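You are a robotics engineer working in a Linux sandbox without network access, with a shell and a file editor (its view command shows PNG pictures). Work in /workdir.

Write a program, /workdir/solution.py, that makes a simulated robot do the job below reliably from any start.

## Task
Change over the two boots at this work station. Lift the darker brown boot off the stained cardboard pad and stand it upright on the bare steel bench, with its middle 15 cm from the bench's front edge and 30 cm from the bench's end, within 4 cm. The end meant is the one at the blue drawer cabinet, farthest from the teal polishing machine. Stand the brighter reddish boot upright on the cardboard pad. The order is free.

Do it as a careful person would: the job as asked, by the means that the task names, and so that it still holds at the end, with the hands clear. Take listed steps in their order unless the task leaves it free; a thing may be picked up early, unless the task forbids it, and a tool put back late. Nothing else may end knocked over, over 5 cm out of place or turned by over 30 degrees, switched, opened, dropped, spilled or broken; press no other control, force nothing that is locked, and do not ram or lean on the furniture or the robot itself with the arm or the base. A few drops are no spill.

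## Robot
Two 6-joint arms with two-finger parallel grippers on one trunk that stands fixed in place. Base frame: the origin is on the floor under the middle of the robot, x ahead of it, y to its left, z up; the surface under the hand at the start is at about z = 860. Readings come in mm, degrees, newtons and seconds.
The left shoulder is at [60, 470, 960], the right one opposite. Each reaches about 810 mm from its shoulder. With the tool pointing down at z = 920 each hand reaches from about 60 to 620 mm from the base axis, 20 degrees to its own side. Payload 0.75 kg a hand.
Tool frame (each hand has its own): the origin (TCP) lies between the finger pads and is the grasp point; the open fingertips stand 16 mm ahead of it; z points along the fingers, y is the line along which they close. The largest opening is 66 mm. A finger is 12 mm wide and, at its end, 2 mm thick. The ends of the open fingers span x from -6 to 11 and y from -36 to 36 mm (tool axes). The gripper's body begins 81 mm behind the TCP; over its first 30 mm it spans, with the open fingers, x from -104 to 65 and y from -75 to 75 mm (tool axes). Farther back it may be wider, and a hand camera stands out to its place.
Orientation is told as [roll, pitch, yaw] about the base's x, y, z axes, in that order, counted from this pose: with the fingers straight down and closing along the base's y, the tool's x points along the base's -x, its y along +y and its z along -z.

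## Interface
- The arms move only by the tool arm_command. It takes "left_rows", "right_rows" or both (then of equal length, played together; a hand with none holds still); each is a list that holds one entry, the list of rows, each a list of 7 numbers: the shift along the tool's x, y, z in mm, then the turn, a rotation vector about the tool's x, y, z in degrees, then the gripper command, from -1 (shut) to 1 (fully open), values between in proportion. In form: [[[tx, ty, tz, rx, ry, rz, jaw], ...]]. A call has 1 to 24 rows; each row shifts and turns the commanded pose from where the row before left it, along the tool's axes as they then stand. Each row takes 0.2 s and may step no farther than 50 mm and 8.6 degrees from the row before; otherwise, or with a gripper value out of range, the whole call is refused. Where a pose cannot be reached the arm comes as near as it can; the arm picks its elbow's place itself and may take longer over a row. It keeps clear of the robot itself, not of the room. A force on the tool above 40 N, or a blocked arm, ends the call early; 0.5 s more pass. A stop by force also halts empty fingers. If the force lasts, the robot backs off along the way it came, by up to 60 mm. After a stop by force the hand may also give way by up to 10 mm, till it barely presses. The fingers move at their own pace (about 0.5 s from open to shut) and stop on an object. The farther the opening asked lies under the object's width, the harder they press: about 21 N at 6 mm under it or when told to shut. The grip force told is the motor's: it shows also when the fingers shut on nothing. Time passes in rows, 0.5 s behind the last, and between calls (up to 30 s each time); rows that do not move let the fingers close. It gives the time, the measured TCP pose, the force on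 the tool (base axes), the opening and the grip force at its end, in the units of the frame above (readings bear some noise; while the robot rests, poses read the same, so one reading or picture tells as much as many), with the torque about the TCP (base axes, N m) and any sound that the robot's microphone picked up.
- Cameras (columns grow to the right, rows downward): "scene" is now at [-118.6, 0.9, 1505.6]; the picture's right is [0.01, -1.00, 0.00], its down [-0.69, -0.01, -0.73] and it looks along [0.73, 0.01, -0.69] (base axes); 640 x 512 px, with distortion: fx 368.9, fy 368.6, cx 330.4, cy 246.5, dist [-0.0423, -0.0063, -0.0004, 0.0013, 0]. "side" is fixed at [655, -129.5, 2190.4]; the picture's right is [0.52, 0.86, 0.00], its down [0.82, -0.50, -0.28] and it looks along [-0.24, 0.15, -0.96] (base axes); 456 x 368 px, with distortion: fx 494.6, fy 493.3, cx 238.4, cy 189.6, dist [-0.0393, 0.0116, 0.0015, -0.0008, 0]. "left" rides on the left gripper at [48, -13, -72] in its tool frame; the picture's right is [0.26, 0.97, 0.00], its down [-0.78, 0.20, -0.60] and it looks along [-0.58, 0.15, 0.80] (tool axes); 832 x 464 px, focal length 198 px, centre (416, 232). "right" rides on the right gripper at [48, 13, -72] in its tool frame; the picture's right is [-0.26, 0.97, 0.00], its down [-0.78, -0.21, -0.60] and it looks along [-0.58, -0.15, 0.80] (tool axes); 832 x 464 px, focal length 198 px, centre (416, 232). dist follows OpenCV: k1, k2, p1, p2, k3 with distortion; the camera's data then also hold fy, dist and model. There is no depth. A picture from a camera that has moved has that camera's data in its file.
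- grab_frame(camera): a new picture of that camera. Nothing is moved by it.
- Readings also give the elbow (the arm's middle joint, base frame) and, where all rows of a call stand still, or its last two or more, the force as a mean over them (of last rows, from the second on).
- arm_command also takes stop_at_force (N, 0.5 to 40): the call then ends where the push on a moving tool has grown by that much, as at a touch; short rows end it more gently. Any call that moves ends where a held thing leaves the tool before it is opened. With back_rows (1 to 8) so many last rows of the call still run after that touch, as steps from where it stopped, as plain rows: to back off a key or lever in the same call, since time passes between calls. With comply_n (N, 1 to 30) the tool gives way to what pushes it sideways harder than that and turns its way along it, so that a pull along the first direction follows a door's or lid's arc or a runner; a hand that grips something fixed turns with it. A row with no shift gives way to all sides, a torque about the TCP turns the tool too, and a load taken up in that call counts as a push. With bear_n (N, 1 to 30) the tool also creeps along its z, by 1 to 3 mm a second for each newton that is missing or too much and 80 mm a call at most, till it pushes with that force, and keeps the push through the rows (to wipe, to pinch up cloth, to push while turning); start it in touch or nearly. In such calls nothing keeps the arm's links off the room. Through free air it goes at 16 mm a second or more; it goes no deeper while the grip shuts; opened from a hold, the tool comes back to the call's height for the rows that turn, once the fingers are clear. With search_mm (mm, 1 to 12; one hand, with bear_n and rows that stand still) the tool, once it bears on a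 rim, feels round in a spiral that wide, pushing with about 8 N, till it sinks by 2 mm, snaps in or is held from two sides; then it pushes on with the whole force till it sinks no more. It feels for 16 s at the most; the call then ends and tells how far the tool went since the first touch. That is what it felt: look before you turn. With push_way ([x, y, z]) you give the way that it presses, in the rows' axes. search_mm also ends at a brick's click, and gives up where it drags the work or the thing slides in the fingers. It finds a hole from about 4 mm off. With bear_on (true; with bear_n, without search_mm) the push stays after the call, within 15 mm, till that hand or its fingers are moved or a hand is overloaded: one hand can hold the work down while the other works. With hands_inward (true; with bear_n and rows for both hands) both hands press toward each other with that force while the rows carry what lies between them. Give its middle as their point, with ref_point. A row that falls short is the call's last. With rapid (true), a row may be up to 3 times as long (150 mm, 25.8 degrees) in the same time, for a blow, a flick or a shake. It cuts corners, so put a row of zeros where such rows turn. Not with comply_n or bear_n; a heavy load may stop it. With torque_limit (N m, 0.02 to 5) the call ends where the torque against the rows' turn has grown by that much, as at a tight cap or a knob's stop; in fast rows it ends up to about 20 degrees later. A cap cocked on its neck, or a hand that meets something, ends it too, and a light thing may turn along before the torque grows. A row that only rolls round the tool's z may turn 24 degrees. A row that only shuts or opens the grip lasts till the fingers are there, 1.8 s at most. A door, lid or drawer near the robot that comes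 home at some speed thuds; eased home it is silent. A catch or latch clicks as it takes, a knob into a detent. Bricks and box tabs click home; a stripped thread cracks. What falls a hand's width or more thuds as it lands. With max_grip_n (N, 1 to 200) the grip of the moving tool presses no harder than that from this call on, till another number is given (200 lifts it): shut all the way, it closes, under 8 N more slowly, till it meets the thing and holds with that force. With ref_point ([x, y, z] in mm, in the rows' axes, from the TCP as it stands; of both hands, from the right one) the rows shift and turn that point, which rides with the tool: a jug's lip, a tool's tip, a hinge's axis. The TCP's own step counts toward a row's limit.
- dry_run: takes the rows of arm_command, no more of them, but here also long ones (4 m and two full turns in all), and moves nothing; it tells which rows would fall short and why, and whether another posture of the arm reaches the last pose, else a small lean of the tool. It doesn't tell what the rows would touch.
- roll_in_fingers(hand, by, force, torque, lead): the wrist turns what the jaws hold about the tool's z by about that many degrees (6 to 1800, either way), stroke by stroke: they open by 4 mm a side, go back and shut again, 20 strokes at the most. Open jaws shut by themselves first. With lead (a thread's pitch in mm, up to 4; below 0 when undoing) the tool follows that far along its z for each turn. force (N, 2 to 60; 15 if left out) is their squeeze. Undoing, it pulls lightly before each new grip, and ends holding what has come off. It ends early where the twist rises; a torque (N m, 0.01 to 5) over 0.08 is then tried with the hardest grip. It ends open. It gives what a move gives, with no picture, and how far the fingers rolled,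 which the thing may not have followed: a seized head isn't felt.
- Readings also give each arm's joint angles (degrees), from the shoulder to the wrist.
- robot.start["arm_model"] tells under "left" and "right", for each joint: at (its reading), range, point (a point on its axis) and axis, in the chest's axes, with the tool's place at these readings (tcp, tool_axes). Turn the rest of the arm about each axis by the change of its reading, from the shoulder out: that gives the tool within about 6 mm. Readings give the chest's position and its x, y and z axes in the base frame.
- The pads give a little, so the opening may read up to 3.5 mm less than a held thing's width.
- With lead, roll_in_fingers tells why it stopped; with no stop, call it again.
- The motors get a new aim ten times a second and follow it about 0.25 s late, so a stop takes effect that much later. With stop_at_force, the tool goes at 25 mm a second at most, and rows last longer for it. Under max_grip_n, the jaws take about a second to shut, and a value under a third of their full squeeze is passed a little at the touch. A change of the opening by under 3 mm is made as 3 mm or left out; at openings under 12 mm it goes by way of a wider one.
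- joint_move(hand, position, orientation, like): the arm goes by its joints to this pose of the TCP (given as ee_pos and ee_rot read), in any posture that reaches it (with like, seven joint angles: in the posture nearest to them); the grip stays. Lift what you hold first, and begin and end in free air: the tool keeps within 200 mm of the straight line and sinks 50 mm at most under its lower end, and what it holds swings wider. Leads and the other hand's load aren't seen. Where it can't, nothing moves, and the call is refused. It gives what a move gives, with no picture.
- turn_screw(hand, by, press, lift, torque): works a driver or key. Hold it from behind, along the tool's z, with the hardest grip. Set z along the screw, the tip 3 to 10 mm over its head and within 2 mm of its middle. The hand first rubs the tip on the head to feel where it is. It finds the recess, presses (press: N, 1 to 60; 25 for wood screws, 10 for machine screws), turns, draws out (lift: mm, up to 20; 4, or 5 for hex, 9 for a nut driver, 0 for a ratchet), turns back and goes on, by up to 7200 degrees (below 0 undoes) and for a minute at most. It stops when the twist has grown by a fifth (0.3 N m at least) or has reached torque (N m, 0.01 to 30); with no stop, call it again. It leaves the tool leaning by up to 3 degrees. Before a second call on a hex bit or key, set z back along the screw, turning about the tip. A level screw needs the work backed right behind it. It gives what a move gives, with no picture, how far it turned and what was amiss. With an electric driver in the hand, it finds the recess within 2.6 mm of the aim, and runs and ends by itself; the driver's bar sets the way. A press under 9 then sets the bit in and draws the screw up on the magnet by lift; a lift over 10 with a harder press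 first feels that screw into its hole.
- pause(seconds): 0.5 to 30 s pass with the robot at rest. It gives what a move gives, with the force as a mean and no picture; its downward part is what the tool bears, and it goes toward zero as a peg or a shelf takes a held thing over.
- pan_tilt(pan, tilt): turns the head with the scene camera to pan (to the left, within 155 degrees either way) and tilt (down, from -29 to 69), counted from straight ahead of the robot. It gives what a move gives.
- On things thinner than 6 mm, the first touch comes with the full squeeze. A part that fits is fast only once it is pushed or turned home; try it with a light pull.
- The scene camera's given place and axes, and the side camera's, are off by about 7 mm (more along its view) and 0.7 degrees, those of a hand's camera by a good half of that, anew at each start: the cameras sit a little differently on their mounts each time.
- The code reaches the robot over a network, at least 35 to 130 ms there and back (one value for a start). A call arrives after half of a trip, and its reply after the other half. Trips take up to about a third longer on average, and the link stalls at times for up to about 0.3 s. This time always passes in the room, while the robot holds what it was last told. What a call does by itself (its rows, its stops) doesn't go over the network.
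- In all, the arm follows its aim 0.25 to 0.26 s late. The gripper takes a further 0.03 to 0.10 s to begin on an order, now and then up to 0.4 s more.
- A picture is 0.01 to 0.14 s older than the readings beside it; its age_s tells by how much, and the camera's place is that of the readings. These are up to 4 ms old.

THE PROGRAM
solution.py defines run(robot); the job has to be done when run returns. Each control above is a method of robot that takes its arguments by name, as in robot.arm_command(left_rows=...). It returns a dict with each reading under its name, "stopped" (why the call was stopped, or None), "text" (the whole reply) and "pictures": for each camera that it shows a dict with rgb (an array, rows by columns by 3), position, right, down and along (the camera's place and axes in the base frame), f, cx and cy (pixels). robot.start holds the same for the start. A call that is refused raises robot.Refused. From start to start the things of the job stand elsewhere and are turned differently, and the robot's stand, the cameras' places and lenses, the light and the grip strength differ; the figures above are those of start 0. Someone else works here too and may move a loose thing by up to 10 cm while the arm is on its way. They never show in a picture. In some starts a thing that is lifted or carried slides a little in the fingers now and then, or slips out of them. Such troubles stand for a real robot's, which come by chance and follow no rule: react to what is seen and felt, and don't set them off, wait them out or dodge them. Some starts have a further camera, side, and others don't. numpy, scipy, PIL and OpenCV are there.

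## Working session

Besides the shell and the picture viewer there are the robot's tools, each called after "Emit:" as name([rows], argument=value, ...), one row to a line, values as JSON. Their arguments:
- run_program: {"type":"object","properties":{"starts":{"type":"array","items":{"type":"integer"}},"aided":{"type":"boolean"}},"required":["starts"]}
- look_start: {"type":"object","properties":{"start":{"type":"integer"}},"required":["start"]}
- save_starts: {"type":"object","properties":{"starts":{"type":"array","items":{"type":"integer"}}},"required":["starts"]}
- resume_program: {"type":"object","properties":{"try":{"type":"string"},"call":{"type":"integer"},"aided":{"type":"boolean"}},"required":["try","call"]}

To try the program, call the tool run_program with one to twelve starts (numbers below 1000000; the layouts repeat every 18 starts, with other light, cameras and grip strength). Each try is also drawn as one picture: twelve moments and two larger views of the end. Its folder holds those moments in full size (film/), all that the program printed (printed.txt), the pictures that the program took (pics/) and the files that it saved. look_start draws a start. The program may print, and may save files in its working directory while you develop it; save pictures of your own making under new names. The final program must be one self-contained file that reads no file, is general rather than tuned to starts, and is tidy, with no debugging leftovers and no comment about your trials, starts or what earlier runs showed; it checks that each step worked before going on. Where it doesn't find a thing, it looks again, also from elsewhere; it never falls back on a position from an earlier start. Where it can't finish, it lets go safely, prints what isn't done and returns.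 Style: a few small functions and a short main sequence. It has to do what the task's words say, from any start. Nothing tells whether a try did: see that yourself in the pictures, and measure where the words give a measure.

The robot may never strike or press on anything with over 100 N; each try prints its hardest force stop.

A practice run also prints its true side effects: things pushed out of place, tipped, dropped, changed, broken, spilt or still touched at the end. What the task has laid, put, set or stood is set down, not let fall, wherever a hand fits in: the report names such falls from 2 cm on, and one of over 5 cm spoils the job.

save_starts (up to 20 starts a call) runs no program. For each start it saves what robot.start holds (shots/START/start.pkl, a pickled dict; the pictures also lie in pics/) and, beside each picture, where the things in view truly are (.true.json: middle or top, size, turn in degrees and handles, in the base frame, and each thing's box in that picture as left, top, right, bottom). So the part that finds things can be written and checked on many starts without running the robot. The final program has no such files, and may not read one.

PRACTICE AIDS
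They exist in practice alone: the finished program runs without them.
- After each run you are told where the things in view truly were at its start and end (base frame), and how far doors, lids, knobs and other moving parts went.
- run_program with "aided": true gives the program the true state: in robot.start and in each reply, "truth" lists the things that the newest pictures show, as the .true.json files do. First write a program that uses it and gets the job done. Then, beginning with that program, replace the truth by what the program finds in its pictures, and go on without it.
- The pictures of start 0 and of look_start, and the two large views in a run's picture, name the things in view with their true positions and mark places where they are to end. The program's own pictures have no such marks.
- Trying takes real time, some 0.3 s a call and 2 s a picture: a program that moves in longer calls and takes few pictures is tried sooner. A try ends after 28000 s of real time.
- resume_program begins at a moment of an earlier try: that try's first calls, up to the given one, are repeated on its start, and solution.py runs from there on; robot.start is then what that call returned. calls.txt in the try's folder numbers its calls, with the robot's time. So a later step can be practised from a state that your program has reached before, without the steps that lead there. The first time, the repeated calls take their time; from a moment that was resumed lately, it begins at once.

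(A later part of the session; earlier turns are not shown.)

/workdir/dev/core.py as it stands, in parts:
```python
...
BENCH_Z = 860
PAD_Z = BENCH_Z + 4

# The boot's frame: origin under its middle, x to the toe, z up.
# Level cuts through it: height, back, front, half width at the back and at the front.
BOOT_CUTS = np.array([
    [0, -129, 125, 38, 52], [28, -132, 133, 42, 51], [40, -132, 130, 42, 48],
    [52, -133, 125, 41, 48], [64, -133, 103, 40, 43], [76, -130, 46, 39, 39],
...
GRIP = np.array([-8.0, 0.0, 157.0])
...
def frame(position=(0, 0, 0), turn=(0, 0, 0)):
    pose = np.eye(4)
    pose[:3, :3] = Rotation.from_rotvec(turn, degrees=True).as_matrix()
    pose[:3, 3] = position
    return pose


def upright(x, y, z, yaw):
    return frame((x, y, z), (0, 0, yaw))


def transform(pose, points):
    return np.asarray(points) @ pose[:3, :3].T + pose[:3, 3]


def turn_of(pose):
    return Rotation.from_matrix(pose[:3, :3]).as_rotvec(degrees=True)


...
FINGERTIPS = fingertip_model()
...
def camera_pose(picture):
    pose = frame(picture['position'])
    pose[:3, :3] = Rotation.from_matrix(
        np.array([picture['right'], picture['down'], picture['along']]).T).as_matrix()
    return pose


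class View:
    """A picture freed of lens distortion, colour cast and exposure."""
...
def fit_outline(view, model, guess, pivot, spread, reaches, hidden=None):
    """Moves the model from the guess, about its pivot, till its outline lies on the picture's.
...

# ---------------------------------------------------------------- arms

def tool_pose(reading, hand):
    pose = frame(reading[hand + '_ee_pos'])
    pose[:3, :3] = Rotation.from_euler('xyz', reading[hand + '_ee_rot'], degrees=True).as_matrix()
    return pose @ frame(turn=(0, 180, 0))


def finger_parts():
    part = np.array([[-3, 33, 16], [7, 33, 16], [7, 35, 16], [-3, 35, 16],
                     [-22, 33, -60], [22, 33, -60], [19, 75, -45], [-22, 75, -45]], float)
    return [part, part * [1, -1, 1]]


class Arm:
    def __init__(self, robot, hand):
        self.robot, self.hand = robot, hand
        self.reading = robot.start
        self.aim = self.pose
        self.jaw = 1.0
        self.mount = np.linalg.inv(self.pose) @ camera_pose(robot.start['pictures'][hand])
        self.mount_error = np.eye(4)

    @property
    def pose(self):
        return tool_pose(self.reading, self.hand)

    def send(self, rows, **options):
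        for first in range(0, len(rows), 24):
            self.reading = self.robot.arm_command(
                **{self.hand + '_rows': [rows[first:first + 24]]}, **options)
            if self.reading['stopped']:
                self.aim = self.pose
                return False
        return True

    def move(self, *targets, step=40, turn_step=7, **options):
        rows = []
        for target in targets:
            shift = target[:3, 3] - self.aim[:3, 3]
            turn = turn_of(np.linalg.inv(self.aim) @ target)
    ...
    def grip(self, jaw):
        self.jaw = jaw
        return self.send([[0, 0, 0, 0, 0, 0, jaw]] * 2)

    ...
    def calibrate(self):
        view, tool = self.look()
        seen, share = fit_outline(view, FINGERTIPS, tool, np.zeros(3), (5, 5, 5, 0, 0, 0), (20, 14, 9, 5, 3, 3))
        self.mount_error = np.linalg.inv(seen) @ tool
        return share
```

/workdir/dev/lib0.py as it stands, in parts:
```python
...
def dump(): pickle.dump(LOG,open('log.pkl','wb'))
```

View /workdir/dev/a.png

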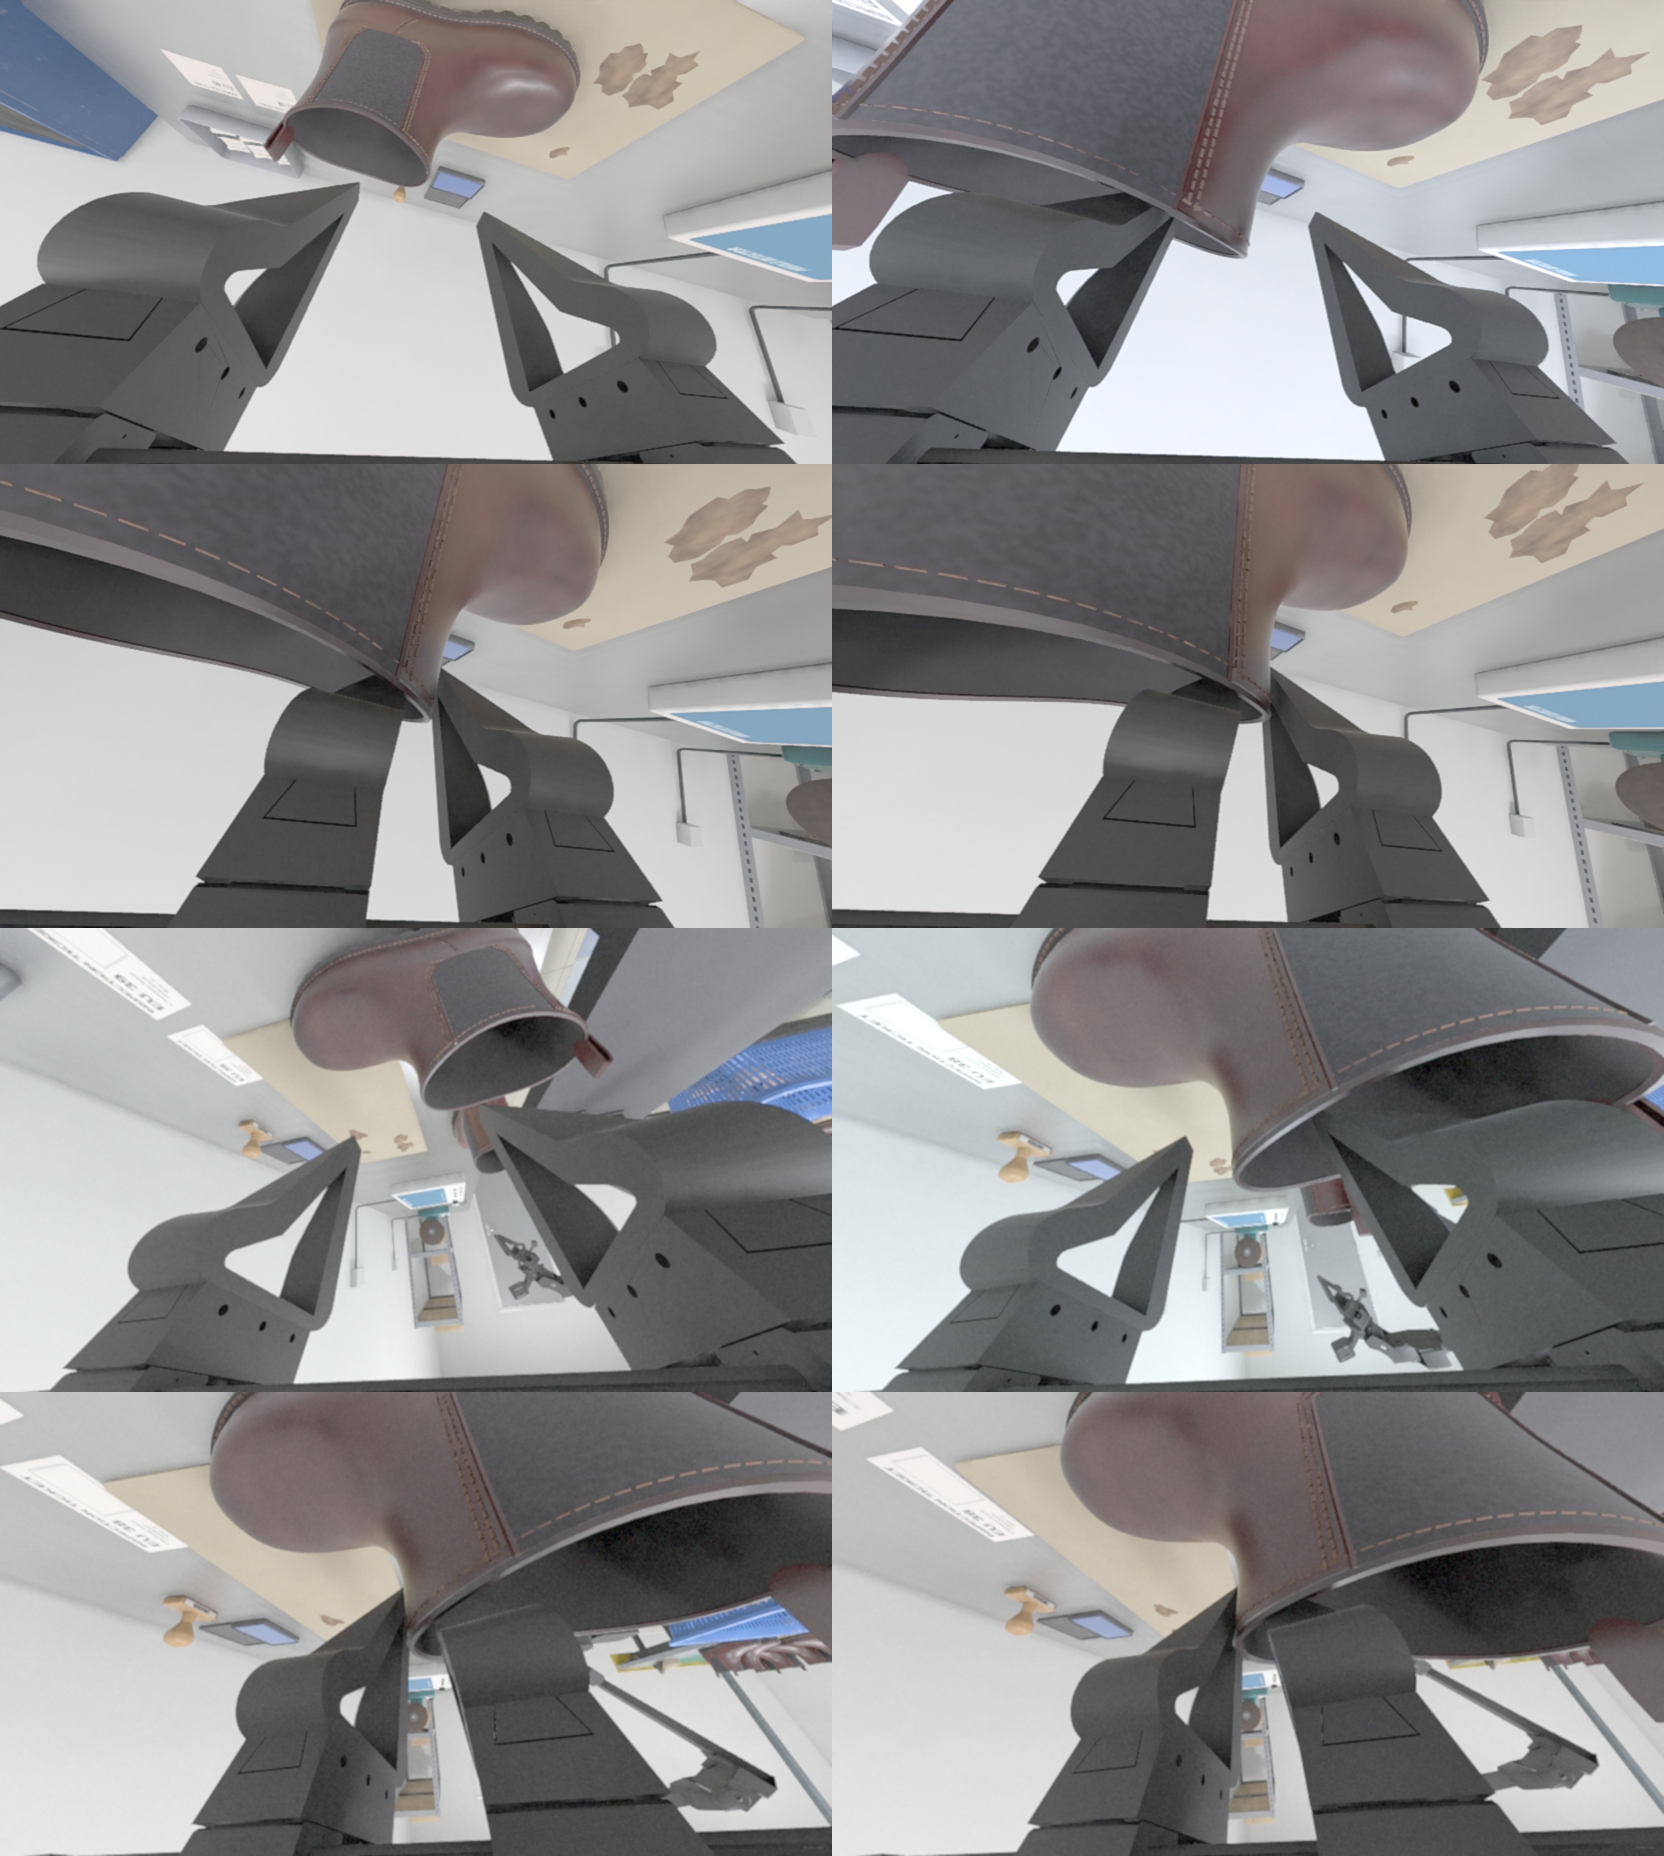

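```bash
cd /workdir && cat > dev/e5.py <<'E'
np.set_printoptions(precision=1, suppress=True, linewidth=200)
def show(a,tag):
    r,h=a.reading,a.hand
    sh=np.array([60,470 if h=='left' else -470,960])
    wr=lambda p: np.linalg.norm(transform(p,[0,0,-200])-sh)
    print(tag,'t',r['time_s'],'pos',a.pose[:3,3],'lag',a.pose[:3,3]-a.aim[:3,3],turn_of(a.pose@np.linalg.inv(a.aim)),'wrist aim %.0f is %.0f'%(wr(a.aim),wr(a.pose)),'q',r[h+'_joint angles'],r['stopped'])
def shifted(p,d): return frame(d)@p
def run(robot):
    L,R=Arm(robot,'left'),Arm(robot,'right')
    PL=frame((400,520,1150))@frame(turn=(0,120,0)); PR=frame((400,-450,1150))@frame(turn=(0,120,0))
    L.move(shifted(L.aim,(0,0,60)),PL); R.move(PR); show(L,'park'); show(R,'park')
    for a in(L,R): print('calib',a.calibrate(),a.mount_error[:3,3])
    robot.pan_tilt(pan=0,tilt=45); robot.grab_frame(camera='scene')
    T=frame((600,300,1120),(0,0,-15))@frame(turn=(0,135,0))
    L.move(T); show(L,'T')
    for k in range(8):
        L.move(shifted(L.aim,(15,-4,0))); show(L,'out')
    print(L.reading['text'])
    print(robot.dry_run(left_rows=[[[0,0,0,0,0,0,1]]])['text'])
    for k in range(8):
        L.move(shifted(L.aim,(-15,4,0))); show(L,'in')
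    for k in range(3):
        L.reading=robot.pause(seconds=.5); show(L,'pause')
        L.move(shifted(L.aim,(0,0,30))); show(L,'up')
        L.reading=robot.pause(seconds=.5); show(L,'pause')
        L.move(shifted(L.aim,(0,0,-30))); show(L,'down')
    for k in range(2):
        L.grip(-1); show(L,'shut')
        L.move(shifted(L.aim,(0,0,30))); show(L,'up')
        L.grip(1); show(L,'open')
        L.move(shifted(L.aim,(0,0,-30))); show(L,'down')
    for k in range(6):
        L.move(shifted(L.aim,(0,0,4))); show(L,'up4')
    for k in range(6):
        L.move(shifted(L.aim,(0,4,0))); show(L,'y4')
    for k in range(6):
        L.move(shifted(L.aim,(0,-4,0))); show(L,'y-4')
E
cat dev/core.py dev/e5.py > solution.py
```

```text
(no output)
```

Emit:
run_program(starts=[1], aided=true)

```text
start 1: the program ran to its end; ended at 57 s after 62 calls; force stops 0; side effects: none; picture: runs/008_start1/film.png
truly, at the start (base frame, mm): dark right boot middle [629.0, 179.0, 962.0], turned 90.0 degrees; finishing bench top top [692.0, 750.0, 860.0], turned -90.0 degrees; reddish left boot middle [405.0, 247.0, 959.0], turned 90.0 degrees; stained cardboard pad middle [640.0, 230.0, 862.0], turned 90.0 degrees
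truly, at the end (base frame, mm): dark right boot middle [629.0, 179.0, 962.0], turned 90.0 degrees; reddish left boot middle [405.0, 247.0, 959.0], turned 90.0 degrees; stained cardboard pad middle [640.0, 230.0, 862.0], turned 90.0 degrees; ink pad middle [900.0, 270.0, 868.0], turned -90.0 degrees; rubber stamp middle [900.0, 150.0, 899.0], turned -95.0 degrees
.7] None
up4 t 44.3 pos [ 577.4  307.4 1111.3] lag [-22.6   7.4 -16.7] [ 0.2  1.4 -0.3] wrist aim 526 is 501 q [18.1, 8.8, 0.0, 79.5, -2.4, 48.2, 3.7] None
up4 t 45.1 pos [ 577.5  307.2 1118.5] lag [-22.5   7.2 -13.5] [ 0.2  1.2 -0.2] wrist aim 528 is 505 q [18.1, 8.8, 0.0, 78.2, -2.4, 49.2, 3.7] None
up4 t 45.9 pos [ 577.4  307.5 1121.7] lag [-22.6   7.5 -14.3] [ 0.2  1.2 -0.2] wrist aim 530 is 507 q [18.1, 8.8, 0.0, 77.7, -2.4, 49.8, 3.7] None
up4 t 46.7 pos [ 577.6  307.6 1128.3] lag [-22.4   7.6 -11.7] [ 0.   0.9 -0.3] wrist aim 533 is 510 q [18.1, 8.8, 0.0, 76.5, -2.4, 50.8, 3.7] None
up4 t 47.5 pos [ 577.3  307.4 1131.9] lag [-22.7   7.4 -12.1] [ 0.   0.9 -0.2] wrist aim 535 is 512 q [18.1, 8.8, 0.0, 75.8, -2.4, 51.4, 3.7] None
y4 t 48.3 pos [ 578.3  310.2 1133.8] lag [-21.7   6.2 -10.2] [-0.1  0.8 -0.3] wrist aim 534 is 513 q [17.7, 8.8, 0.0, 75.5, -1.9, 51.6, 3.1] None
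y4 t 49.1 pos [ 579.   312.8 1134. ] lag [-21.    4.8 -10. ] [-0.1  0.9 -0.3] wrist aim 533 is 513 q [17.3, 8.8, 0.0, 75.5, -1.5, 51.6, 2.6] None
y4 t 49.9 pos [ 579.8  316.7 1133.1] lag [-20.2   4.7 -10.9] [-0.   1.  -0.3] wrist aim 532 is 513 q [16.7, 8.8, 0.0, 75.6, -1.0, 51.6, 1.8] None
y4 t 50.7 pos [ 580.   320.6 1130. ] lag [-20.    4.6 -14. ] [ 0.1  1.3 -0.2] wrist aim 531 is 511 q [16.2, 8.7, 0.0, 76.1, -0.5, 51.5, 1.2] None
y4 t 51.5 pos [ 580.5  324.1 1128.9] lag [-19.5   4.1 -15.1] [-0.   1.3 -0.2] wrist aim 531 is 510 q [15.7, 8.6, 0.0, 76.5, 0.0, 51.3, 0.5] None
y4 t 52.3 pos [ 580.8  328.6 1128.8] lag [-19.2   4.6 -15.2] [-0.   1.3 -0.2] wrist aim 530 is 509 q [15.0, 8.4, 0.0, 76.8, 0.6, 51.2, -0.3] None
y-4 t 53.1 pos [ 579.7  326.8 1129.1] lag [-20.3   6.8 -14.9] [ 0.1  1.3 -0.3] wrist aim 531 is 509 q [15.3, 8.3, 0.0, 76.9, 0.3, 51.2, 0.0] None
y-4 t 54.0 pos [ 579.   323.9 1129.6] lag [-21.    7.9 -14.4] [ 0.1  1.3 -0.2] wrist aim 531 is 509 q [15.8, 8.3, 0.0, 76.8, -0.2, 51.2, 0.7] None
y-4 t 54.8 pos [ 578.3  319.8 1131.6] lag [-21.7   7.8 -12.4] [-0.   1.  -0.3] wrist aim 532 is 510 q [16.4, 8.3, 0.0, 76.6, -0.8, 51.2, 1.4] None
y-4 t 55.6 pos [ 577.8  316.2 1134.5] lag [-22.2   8.2  -9.5] [-0.   0.7 -0.3] wrist aim 533 is 511 q [16.9, 8.3, 0.0, 76.1, -1.2, 51.3, 2.0] None
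y-4 t 56.4 pos [ 576.9  312.6 1136.1] lag [-23.1   8.6  -7.9] [-0.1  0.6 -0.2] wrist aim 534 is 512 q [17.4, 8.3, 0.0, 75.9, -1.7, 51.4, 2.7] None
y-4 t 57.2 pos [ 576.   308.6 1138.2] lag [-24.    8.6  -5.8] [-0.2  0.5 -0.3] wrist aim 535 is 513 q [18.1, 8.3, 0.0, 75.6, -2.3, 51.6, 3.5] None
```

```bash
cd /workdir; head -90 runs/008_start1/printed.txt | cut -c1-200
```

```text
park t 2.8 pos [ 401.5  520.7 1145.9] lag [ 1.5  0.7 -4.1] [-0.7  1.1 -0.5] wrist aim 338 is 340 q [-17.4, -34.6, 0.0, 123.0, 26.6, 37.0, -30.6] None
park t 5.5 pos [ 401.2 -450.3 1144.7] lag [ 1.2 -0.3 -5.3] [0.5 1.2 0.2] wrist aim 335 is 335 q [6.2, -36.1, 0.0, 124.1, -8.8, 33.7, 10.9] None
calib 0.921875 [-2.6 -0.6  3.4]
calib 1.0 [-2.2 -3.   3.4]
T t 9.2 pos [ 598.   304.8 1120.4] lag [-2.   4.8  0.4] [-0.4  0.   0.2] wrist aim 521 is 518 q [17.7, 12.3, 0.0, 73.7, -2.3, 49.0, 3.8] None
out t 10.1 pos [ 613.7  299.6 1120.8] lag [-1.3  3.6  0.8] [-0.4  0.   0.2] wrist aim 534 is 532 q [17.7, 15.9, 0.0, 68.4, -2.2, 50.7, 3.7] None
out t 10.9 pos [ 627.9  294.8 1119.9] lag [-2.1  2.8 -0.1] [-0.4  0.1  0.1] wrist aim 547 is 544 q [17.7, 19.3, 0.0, 63.5, -2.1, 52.3, 3.5] None
out t 11.7 pos [ 644.   289.9 1120.9] lag [-1.   1.9  0.9] [-0.4  0.   0.2] wrist aim 560 is 558 q [17.7, 23.5, 0.0, 56.8, -2.1, 54.7, 3.5] None
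out t 12.5 pos [ 659.6  284.4 1119.5] lag [-0.4  0.4 -0.5] [-0.5  0.1  0. ] wrist aim 573 is 572 q [17.7, 28.0, 0.0, 49.8, -1.9, 57.3, 3.3] None
out t 13.3 pos [ 674.3  280.1 1120.3] lag [-0.7  0.1  0.3] [-0.5  0.1 -0.1] wrist aim 586 is 585 q [17.7, 33.0, 0.0, 41.0, -1.7, 61.0, 3.0] None
out t 14.1 pos [ 689.   275.9 1121.1] lag [-1.  -0.1  1.1] [-0.5  0.1 -0.1] wrist aim 599 is 599 q [17.6, 40.1, 0.0, 28.1, -1.6, 66.9, 2.7] None
out t 14.9 pos [ 695.8  274.1 1123.2] lag [-9.2  2.1  3.2] [-0.6 -0.2  0. ] wrist aim 613 is 605 q [17.5, 45.9, 0.0, 16.7, -1.5, 72.1, 2.6] None
out t 15.7 pos [ 696.   274.3 1122.2] lag [-24.    6.3   2.2] [-0.5 -0.1  0. ] wrist aim 626 is 605 q [17.5, 46.0, 0.0, 16.7, -1.5, 72.2, 2.6] None
time_s: 15.7
left_ee_pos: [696.0, 274.3, 1122.2]
left_ee_rot: [-0.7, -45.2, -14.5]
left_wrist_force: [-11.8, 3.9, -2.8]
left_moment: [-0.02, -0.37, 0.04]
left_grip_width: 66.0
left_grasp_force: 0.0
left_joint angles: [17.5, 46.0, 0.0, 16.7, -1.5, 72.2, 2.6]
left_elbow: [304.9, 392.0, 1125.1]
left hand out of reach, approached as far as the arm can: row 1 (row 1: the arm is stretched; short by 15.0 mm and 0.0 degrees)
right_ee_pos: [400.5, -452.4, 1144.2]
right_ee_rot: [1.7, -59.0, -1.5]
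right_wrist_force: [6.9, 2.1, 2.3]
right_moment: [-0.1, 0.24, -0.06]
right_grip_width: 66.0
right_grasp_force: 0.1
right_joint angles: [5.5, -36.3, 0.0, 124.4, -7.9, 33.2, 10.2]
right_elbow: [-69.0, -482.0, 1237.1]
left joints allow a turn about the tool's z of: [170.0, -170.0]
chest position: [-0.1, 0.2, 959.9]
chest axes: [[1.0, 0.0, 0.0], [0.0, 1.0, 0.0], [0.0, 0.0, 1.0]]
head pan, tilt: [-0.1, 44.9]
every row is in reach
in t 16.7 pos [ 687.2  276.9 1094.9] lag [-17.8   4.9 -25.1] [ 0.2  2.3 -0.1] wrist aim 613 is 592 q [17.5, 38.4, 0.0, 35.5, -1.5, 63.6, 2.6] None
in t 17.5 pos [ 672.5  281.4 1099.5] lag [-17.5   5.4 -20.5] [ 0.1  1.8 -0.2] wrist aim 599 is 579 q [17.5, 32.4, 0.0, 45.3, -1.6, 59.2, 2.7] None
in t 18.3 pos [ 657.   285.8 1100. ] lag [-18.    5.8 -20. ] [ 0.1  1.8 -0. ] wrist aim 586 is 565 q [17.6, 27.6, 0.0, 53.3, -1.8, 55.9, 3.1] None
in t 19.1 pos [ 641.5  289.9 1100.3] lag [-18.5   5.9 -19.7] [ 0.1  1.7 -0.1] wrist aim 573 is 552 q [17.7, 23.4, 0.0, 60.1, -2.0, 53.3, 3.3] None
in t 19.9 pos [ 626.8  294.3 1102.2] lag [-18.2   6.3 -17.8] [ 0.1  1.6 -0.1] wrist aim 560 is 539 q [17.7, 19.8, 0.0, 65.4, -2.0, 51.5, 3.4] None
in t 20.7 pos [ 611.5  298.5 1103.5] lag [-18.5   6.5 -16.5] [ 0.1  1.5 -0.1] wrist aim 547 is 526 q [17.9, 16.2, 0.0, 70.6, -2.2, 49.9, 3.7] None
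in t 21.5 pos [ 597.   302.5 1104.5] lag [-18.    6.5 -15.5] [ 0.1  1.5 -0.1] wrist aim 534 is 514 q [18.0, 12.9, 0.0, 75.1, -2.4, 48.6, 3.8] None
in t 22.4 pos [ 580.4  307.  1105.7] lag [-19.6   7.  -14.3] [ 0.1  1.4 -0.1] wrist aim 521 is 500 q [18.1, 9.4, 0.0, 79.9, -2.6, 47.3, 4.1] None
pause t 23.4 pos [ 579.2  306.9 1105.2] lag [-20.8   6.9 -14.8] [ 0.1  1.4 -0.1] wrist aim 521 is 499 q [18.1, 9.2, 0.0, 80.2, -2.6, 47.2, 4.2] None
up t 24.2 pos [ 577.9  307.7 1133.4] lag [-22.1   7.7 -16.6] [-0.   1.3  0.2] wrist aim 539 is 515 q [18.2, 9.2, 0.0, 74.9, -2.6, 52.4, 4.1] None
pause t 25.4 pos [ 577.9  307.7 1135.1] lag [-22.1   7.7 -14.9] [-0.   1.3  0.2] wrist aim 539 is 516 q [18.2, 9.2, 0.0, 74.6, -2.6, 52.6, 4.1] None
down t 26.2 pos [ 579.6  306.5 1109.2] lag [-20.4   6.5 -10.8] [-0.1  1.2 -0.1] wrist aim 521 is 501 q [18.2, 9.1, 0.0, 79.7, -2.6, 47.3, 4.2] None
pause t 27.3 pos [ 579.3  306.4 1108. ] lag [-20.7   6.4 -12. ] [-0.1  1.2 -0.2] wrist aim 521 is 500 q [18.2, 9.1, 0.0, 80.0, -2.6, 47.2, 4.2] None
up t 28.1 pos [ 578.2  307.1 1137.2] lag [-21.8   7.1 -12.8] [-0.1  1.   0.1] wrist aim 539 is 516 q [18.2, 9.1, 0.0, 74.4, -2.6, 52.5, 4.1] None
pause t 29.2 pos [ 578.4  307.1 1140.5] lag [-21.6   7.1  -9.5] [-0.2  0.8  0.1] wrist aim 539 is 518 q [18.2, 9.1, 0.0, 73.9, -2.6, 52.8, 4.1] None
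down t 30.0 pos [ 580.1  306.4 1114.8] lag [-19.9   6.4  -5.2] [-0.2  0.8 -0.1] wrist aim 521 is 503 q [18.2, 9.1, 0.0, 78.9, -2.7, 47.8, 4.3] None
pause t 31.1 pos [ 580.   305.9 1113.5] lag [-20.    5.9  -6.5] [-0.2  0.7 -0.1] wrist aim 521 is 502 q [18.2, 9.0, 0.0, 79.1, -2.7, 47.6, 4.3] None
up t 31.9 pos [ 577.6  306.9 1137.4] lag [-22.4   6.9 -12.6] [-0.1  1.1  0. ] wrist aim 539 is 516 q [18.3, 9.1, 0.0, 74.4, -2.6, 52.6, 4.2] None
pause t 33.0 pos [ 577.4  306.8 1139.5] lag [-22.6   6.8 -10.5] [-0.1  1.   0.1] wrist aim 539 is 517 q [18.3, 9.0, 0.0, 74.1, -2.6, 52.9, 4.2] None
down t 33.8 pos [ 579.7  305.9 1113.5] lag [-20.3   5.9  -6.5] [-0.2  0.8 -0.2] wrist aim 521 is 502 q [18.3, 9.0, 0.0, 79.1, -2.6, 47.7, 4.2] None
shut t 35.2 pos [ 579.5  305.4 1110.3] lag [-20.5   5.4  -9.7] [-0.3  0.8 -0.1] wrist aim 521 is 500 q [18.2, 9.0, 0.0, 79.8, -2.5, 47.1, 4.2] None
up t 36.0 pos [ 577.   306.5 1137.8] lag [-23.    6.5 -12.2] [-0.1  1.2 -0. ] wrist aim 539 is 516 q [18.3, 9.0, 0.0, 74.4, -2.4, 52.8, 4.0] None
open t 37.4 pos [ 576.9  306.6 1140.7] lag [-23.1   6.6  -9.3] [-0.2  1.1 -0.1] wrist aim 539 is 518 q [18.3, 9.0, 0.0, 73.9, -2.4, 53.2, 3.9] None
down t 38.2 pos [ 578.3  306.3 1111.7] lag [-21.7   6.3  -8.3] [ 0.1  1.1 -0.2] wrist aim 521 is 502 q [18.2, 9.0, 0.0, 79.4, -2.5, 47.9, 4.0] None
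shut t 39.6 pos [ 578.1  305.9 1108. ] lag [-21.9   5.9 -12. ] [-0.2  1.3 -0.3] wrist aim 521 is 500 q [18.2, 8.9, 0.0, 80.1, -2.2, 47.2, 3.9] None
up t 40.4 pos [ 576.3  306.9 1136.9] lag [-23.7   6.9 -13.1] [-0.2  1.3 -0.3] wrist aim 539 is 515 q [18.1, 8.9, 0.0, 74.6, -2.0, 52.8, 3.6] None
open t 41.8 pos [ 576.5  307.3 1138.9] lag [-23.5   7.3 -11.1] [-0.1  1.2 -0.2] wrist aim 539 is 516 q [18.1, 8.9, 0.0, 74.3, -2.1, 53.0, 3.6] None
down t 42.6 pos [ 579.   306.8 1110.8] lag [-21.    6.8  -9.2] [ 0.   0.8 -0.4] wrist aim 521 is 500 q [18.1, 8.9, 0.0, 79.8, -2.4, 47.2, 3.7] None
up4 t 43.5 pos [ 578.1  307.1 1108.6] lag [-21.9   7.1 -15.4] [ 0.2  1.2 -0.3] wrist aim 523 is 500 q [18.1, 8.9, 0.0, 80.1, -2.4, 47.4, 3.7] None
up4 t 44.3 pos [ 577.4  307.4 1111.3] lag [-22.6   7.4 -16.7] [ 0.2  1.4 -0.3] wrist aim 526 is 501 q [18.1, 8.8, 0.0, 79.5, -2.4, 48.2, 3.7] None
up4 t 45.1 pos [ 577.5  307.2 1118.5] lag [-22.5   7.2 -13.5] [ 0.2  1.2 -0.2] wrist aim 528 is 505 q [18.1, 8.8, 0.0, 78.2, -2.4, 49.2, 3.7] None
up4 t 45.9 pos [ 577.4  307.5 1121.7] lag [-22.6   7.5 -14.3] [ 0.2  1.2 -0.2] wrist aim 530 is 507 q [18.1, 8.8, 0.0, 77.7, -2.4, 49.8, 3.7] None
up4 t 46.7 pos [ 577.6  307.6 1128.3] lag [-22.4   7.6 -11.7] [ 0.   0.9 -0.3] wrist aim 533 is 510 q [18.1, 8.8, 0.0, 76.5, -2.4, 50.8, 3.7] None
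up4 t 47.5 pos [ 577.3  307.4 1131.9] lag [-22.7   7.4 -12.1] [ 0.   0.9 -0.2] wrist aim 535 is 512 q [18.1, 8.8, 0.0, 75.8, -2.4, 51.4, 3.7] None
y4 t 48.3 pos [ 578.3  310.2 1133.8] lag [-21.7   6.2 -10.2] [-0.1  0.8 -0.3] wrist aim 534 is 513 q [17.7, 8.8, 0.0, 75.5, -1.9, 51.6, 3.1] None
y4 t 49.1 pos [ 579.   312.8 1134. ] lag [-21.    4.8 -10. ] [-0.1  0.9 -0.3] wrist aim 533 is 513 q [17.3, 8.8, 0.0, 75.5, -1.5, 51.6, 2.6] None
y4 t 49.9 pos [ 579.8  316.7 1133.1] lag [-20.2   4.7 -10.9] [-0.   1.  -0.3] wrist aim 532 is 513 q [16.7, 8.8, 0.0, 75.6, -1.0, 51.6, 1.8] None
y4 t 50.7 pos [ 580.   320.6 1130. ] lag [-20.    4.6 -14. ] [ 0.1  1.3 -0.2] wrist aim 531 is 511 q [16.2, 8.7, 0.0, 76.1, -0.5, 51.5, 1.2] None
y4 t 51.5 pos [ 580.5  324.1 1128.9] lag [-19.5   4.1 -15.1] [-0.   1.3 -0.2] wrist aim 531 is 510 q [15.7, 8.6, 0.0, 76.5, 0.0, 51.3, 0.5] None
y4 t 52.3 pos [ 580.8  328.6 1128.8] lag [-19.2   4.6 -15.2] [-0.   1.3 -0.2] wrist aim 530 is 509 q [15.0, 8.4, 0.0, 76.8, 0.6, 51.2, -0.3] None
y-4 t 53.1 pos [ 579.7  326.8 1129.1] lag [-20.3   6.8 -14.9] [ 0.1  1.3 -0.3] wrist aim 531 is 509 q [15.3, 8.3, 0.0, 76.9, 0.3, 51.2, 0.0] None
y-4 t 54.0 pos [ 579.   323.9 1129.6] lag [-21.    7.9 -14.4] [ 0.1  1.3 -0.2] wrist aim 531 is 509 q [15.8, 8.3, 0.0, 76.8, -0.2, 51.2, 0.7] None
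y-4 t 54.8 pos [ 578.3  319.8 1131.6] lag [-21.7   7.8 -12.4] [-0.   1.  -0.3] wrist aim 532 is 510 q [16.4, 8.3, 0.0, 76.6, -0.8, 51.2, 1.4] None
y-4 t 55.6 pos [ 577.8  316.2 1134.5] lag [-22.2   8.2  -9.5] [-0.   0.7 -0.3] wrist aim 533 is 511 q [16.9, 8.3, 0.0, 76.1, -1.2, 51.3, 2.0] None
y-4 t 56.4 pos [ 576.9  312.6 1136.1] lag [-23.1   8.6  -7.9] [-0.1  0.6 -0.2] wrist aim 534 is 512 q [17.4, 8.3, 0.0, 75.9, -1.7, 51.4, 2.7] None
y-4 t 57.2 pos [ 576.   308.6 1138.2] lag [-24.    8.6  -5.8] [-0.2  0.5 -0.3] wrist aim 535 is 513 q [18.1, 8.3, 0.0, 75.6, -2.3, 51.6, 3.5] None
```

```bash
cd /workdir && cp dev/core.py dev/core_v1.py && python3 - <<'E'
s=open('dev/core.py').read()
head=s[:s.index('# ---------------------------------------------------------------- arms')]
arms='''# ---------------------------------------------------------------- arms

def tool_pose(reading, hand):
    pose = frame(reading[hand + '_ee_pos'])
    pose[:3, :3] = Rotation.from_euler('xyz', reading[hand + '_ee_rot'], degrees=True).as_matrix()
    return pose @ frame(turn=(0, 180, 0))


def finger_parts(opening):
    part = np.array([[-3, 0, 16], [7, 0, 16], [7, 2, 16], [-3, 2, 16],
                     [-22, 0, -60], [22, 0, -60], [19, 42, -45], [-22, 42, -45]]) + [0, opening / 2, 0]
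    return [part, part * [1, -1, 1]]


def posture(hand, tool):
    """For tool poses: the wrist's distance and bearing from the shoulder, and its elevation."""
    wrist = tool[..., :3, 3] - HAND_LENGTH * tool[..., :3, 2] - SHOULDERS[hand]
    span = np.linalg.norm(wrist, axis=-1)
    bearing = np.arctan2(wrist[..., 1], wrist[..., 0])
    return span, bearing, np.arcsin(wrist[..., 2] / span), np.arccos(np.minimum(span / ARM_LENGTH, 1))


class Arm:
    def __init__(self, robot, hand):
        self.robot, self.hand = robot, hand
        self.reading = robot.start
        self.jaw = 1.0
        self.rising = 0.0  # the side of its friction that the shoulder is on, -1 to 1
        self.mount = np.linalg.inv(self.pose) @ camera_pose(robot.start['pictures'][hand])
        self.mount_error = np.eye(4)

    @property
    def pose(self):
        return tool_pose(self.reading, self.hand)

    @property
    def opening(self):
        return self.reading[self.hand + '_grip_width']

    def send(self, rows):
        for first in range(0, len(rows), 24):
            self.reading = self.robot.arm_command(**{self.hand + '_rows': [rows[first:first + 24]]})
            if self.reading['stopped']:
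                return False
        return True

    def move(self, target, step=28, turn_step=6.5):
        """Goes straight from the measured pose, so that the sag is made up for."""
        start = last = self.pose
        shift, turn = target[:3, 3] - start[:3, 3], turn_of(np.linalg.inv(start) @ target)
        count = int(max(np.linalg.norm(shift) / step, np.linalg.norm(turn) / turn_step)) + 1
        shoulder, rising, rows = SHOULDERS[self.hand], self.rising, []
        pitch = sum(posture(self.hand, start)[2:])
        for share in np.arange(1, count + 1) / count:
            pose = frame(share * shift) @ start @ frame(turn=share * turn)
            _, bearing, elevation, fold = posture(self.hand, pose)
            self.rising = np.clip(self.rising + 2 * np.degrees(elevation + fold - pitch), -1, 1)
            pitch = elevation + fold
            swing = SHOULDER_PLAY * (self.rising - rising) * np.array([np.sin(bearing), -np.cos(bearing), 0])
            aim = frame(shoulder, swing) @ frame(-shoulder) @ pose
            row, last = np.linalg.inv(last) @ aim, aim
            rows.append([*row[:3, 3].tolist(), *turn_of(row).tolist(), self.jaw])
        return self.send(rows)

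    def grip(self, jaw):
        self.jaw = jaw
        return self.send([[0, 0, 0, 0, 0, 0, jaw]] * 2)

    def park(self):
        height = self.pose[2, 3]
        if height < 1100:
            self.move(frame((0, 0, 1120 - height)) @ self.pose)
        target = frame((400, SHOULDERS[self.hand][1], 1170), (0, 120, 0))
        if np.linalg.norm(target[:3, 3] - self.pose[:3, 3]) > 50:
            self.move(target)

    def look(self):
        """The hand camera's view and the tool's pose at that moment."""
        view = View(self.robot.grab_frame(camera=self.hand)['pictures'][self.hand])
        tool = view.pose @ np.linalg.inv(self.mount)
        view.pose = tool @ self.mount_error @ self.mount
        return view, tool

    def calibrate(self):
        view, tool = self.look()
        seen, share = fit_outline(view, FINGERTIPS, tool, np.zeros(3), (5, 5, 5, 0, 0, 0), (20, 14, 9, 5, 3, 3))
        self.mount_error = np.linalg.inv(seen) @ tool
        return share
'''
head=head.replace('''PAD_Z = BENCH_Z + 4
''','''PAD_Z = BENCH_Z + 4

SHOULDERS = {'left': np.array([60.0, 470, 960]), 'right': np.array([60.0, -470, 960])}
ARM_LENGTH, HAND_LENGTH = 606, 200  # shoulder to wrist, wrist to TCP
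SHOULDER_PLAY = 0.8  # how far friction holds the shoulder behind its command
''')
open('dev/core.py','w').write(head+arms)
E
cat > dev/e6.py <<'E'
import pickle
np.set_printoptions(precision=1, suppress=True, linewidth=200)
LOG=[]
def hold(side,tilt): return frame(GRIP,(0,-10,0))@frame(turn=(0,0,90*side))@frame(turn=(0,180-tilt,0))
def scene(robot,tag):
    r=robot.grab_frame(camera='scene'); LOG.append((tag,r['pictures']['scene'],r['truth']))
    T={t['name'][:4]:t for t in r['truth'] if 'centre' in t}
    print(tag,[(k,T[k]['centre'][:2],T[k]['yaw']) for k in ('dark','redd','stai') if k in T]); return T
def hand(a,tag,target):
    r=a.robot.grab_frame(camera=a.hand); LOG.append((tag,r['pictures'][a.hand],r['truth']))
    if target is not None: print('  ',tag,'err',a.pose[:3,3]-target[:3,3],turn_of(a.pose@np.linalg.inv(target)),'span %.0f'%posture(a.hand,a.pose)[0])
def run(robot):
    L,R=Arm(robot,'left'),Arm(robot,'right')
    LOG.append(('mount',L.mount,R.mount))
    L.park(); R.park(); hand(L,'calL',None); hand(R,'calR',None)
    robot.pan_tilt(pan=0,tilt=45); T=scene(robot,'survey')
    for name,tilt in (('dark',45 if T['dark']['centre'][0]>600 else 35),('redd',25)):
        t=T[name]; boot=upright(*t['centre'][:2],t['foot_top_z'][0],t['yaw']); side=-1 if t['yaw']>0 else 1
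        V=boot@frame((0,-side*160*np.tan(np.radians(tilt)),105))@hold(side,tilt)
        L.move(V); hand(L,name+'V',V); T=scene(robot,name+'V')
        t=T.get(name,t); boot=upright(*t['centre'][:2],t['foot_top_z'][0],t['yaw'])
        N=frame((0,0,38))@boot@hold(side,tilt)@frame((0,0,-30))
        L.move(N); hand(L,name+'N',N); T2=scene(robot,name+'N'); T.update(T2)
        L.move(V)
    L.park(); scene(robot,'end')
    pickle.dump(LOG,open('log.pkl','wb'))
E
cat dev/core.py dev/e6.py > solution.py; python3 -c "import solution"
```

```text
(no output)
```

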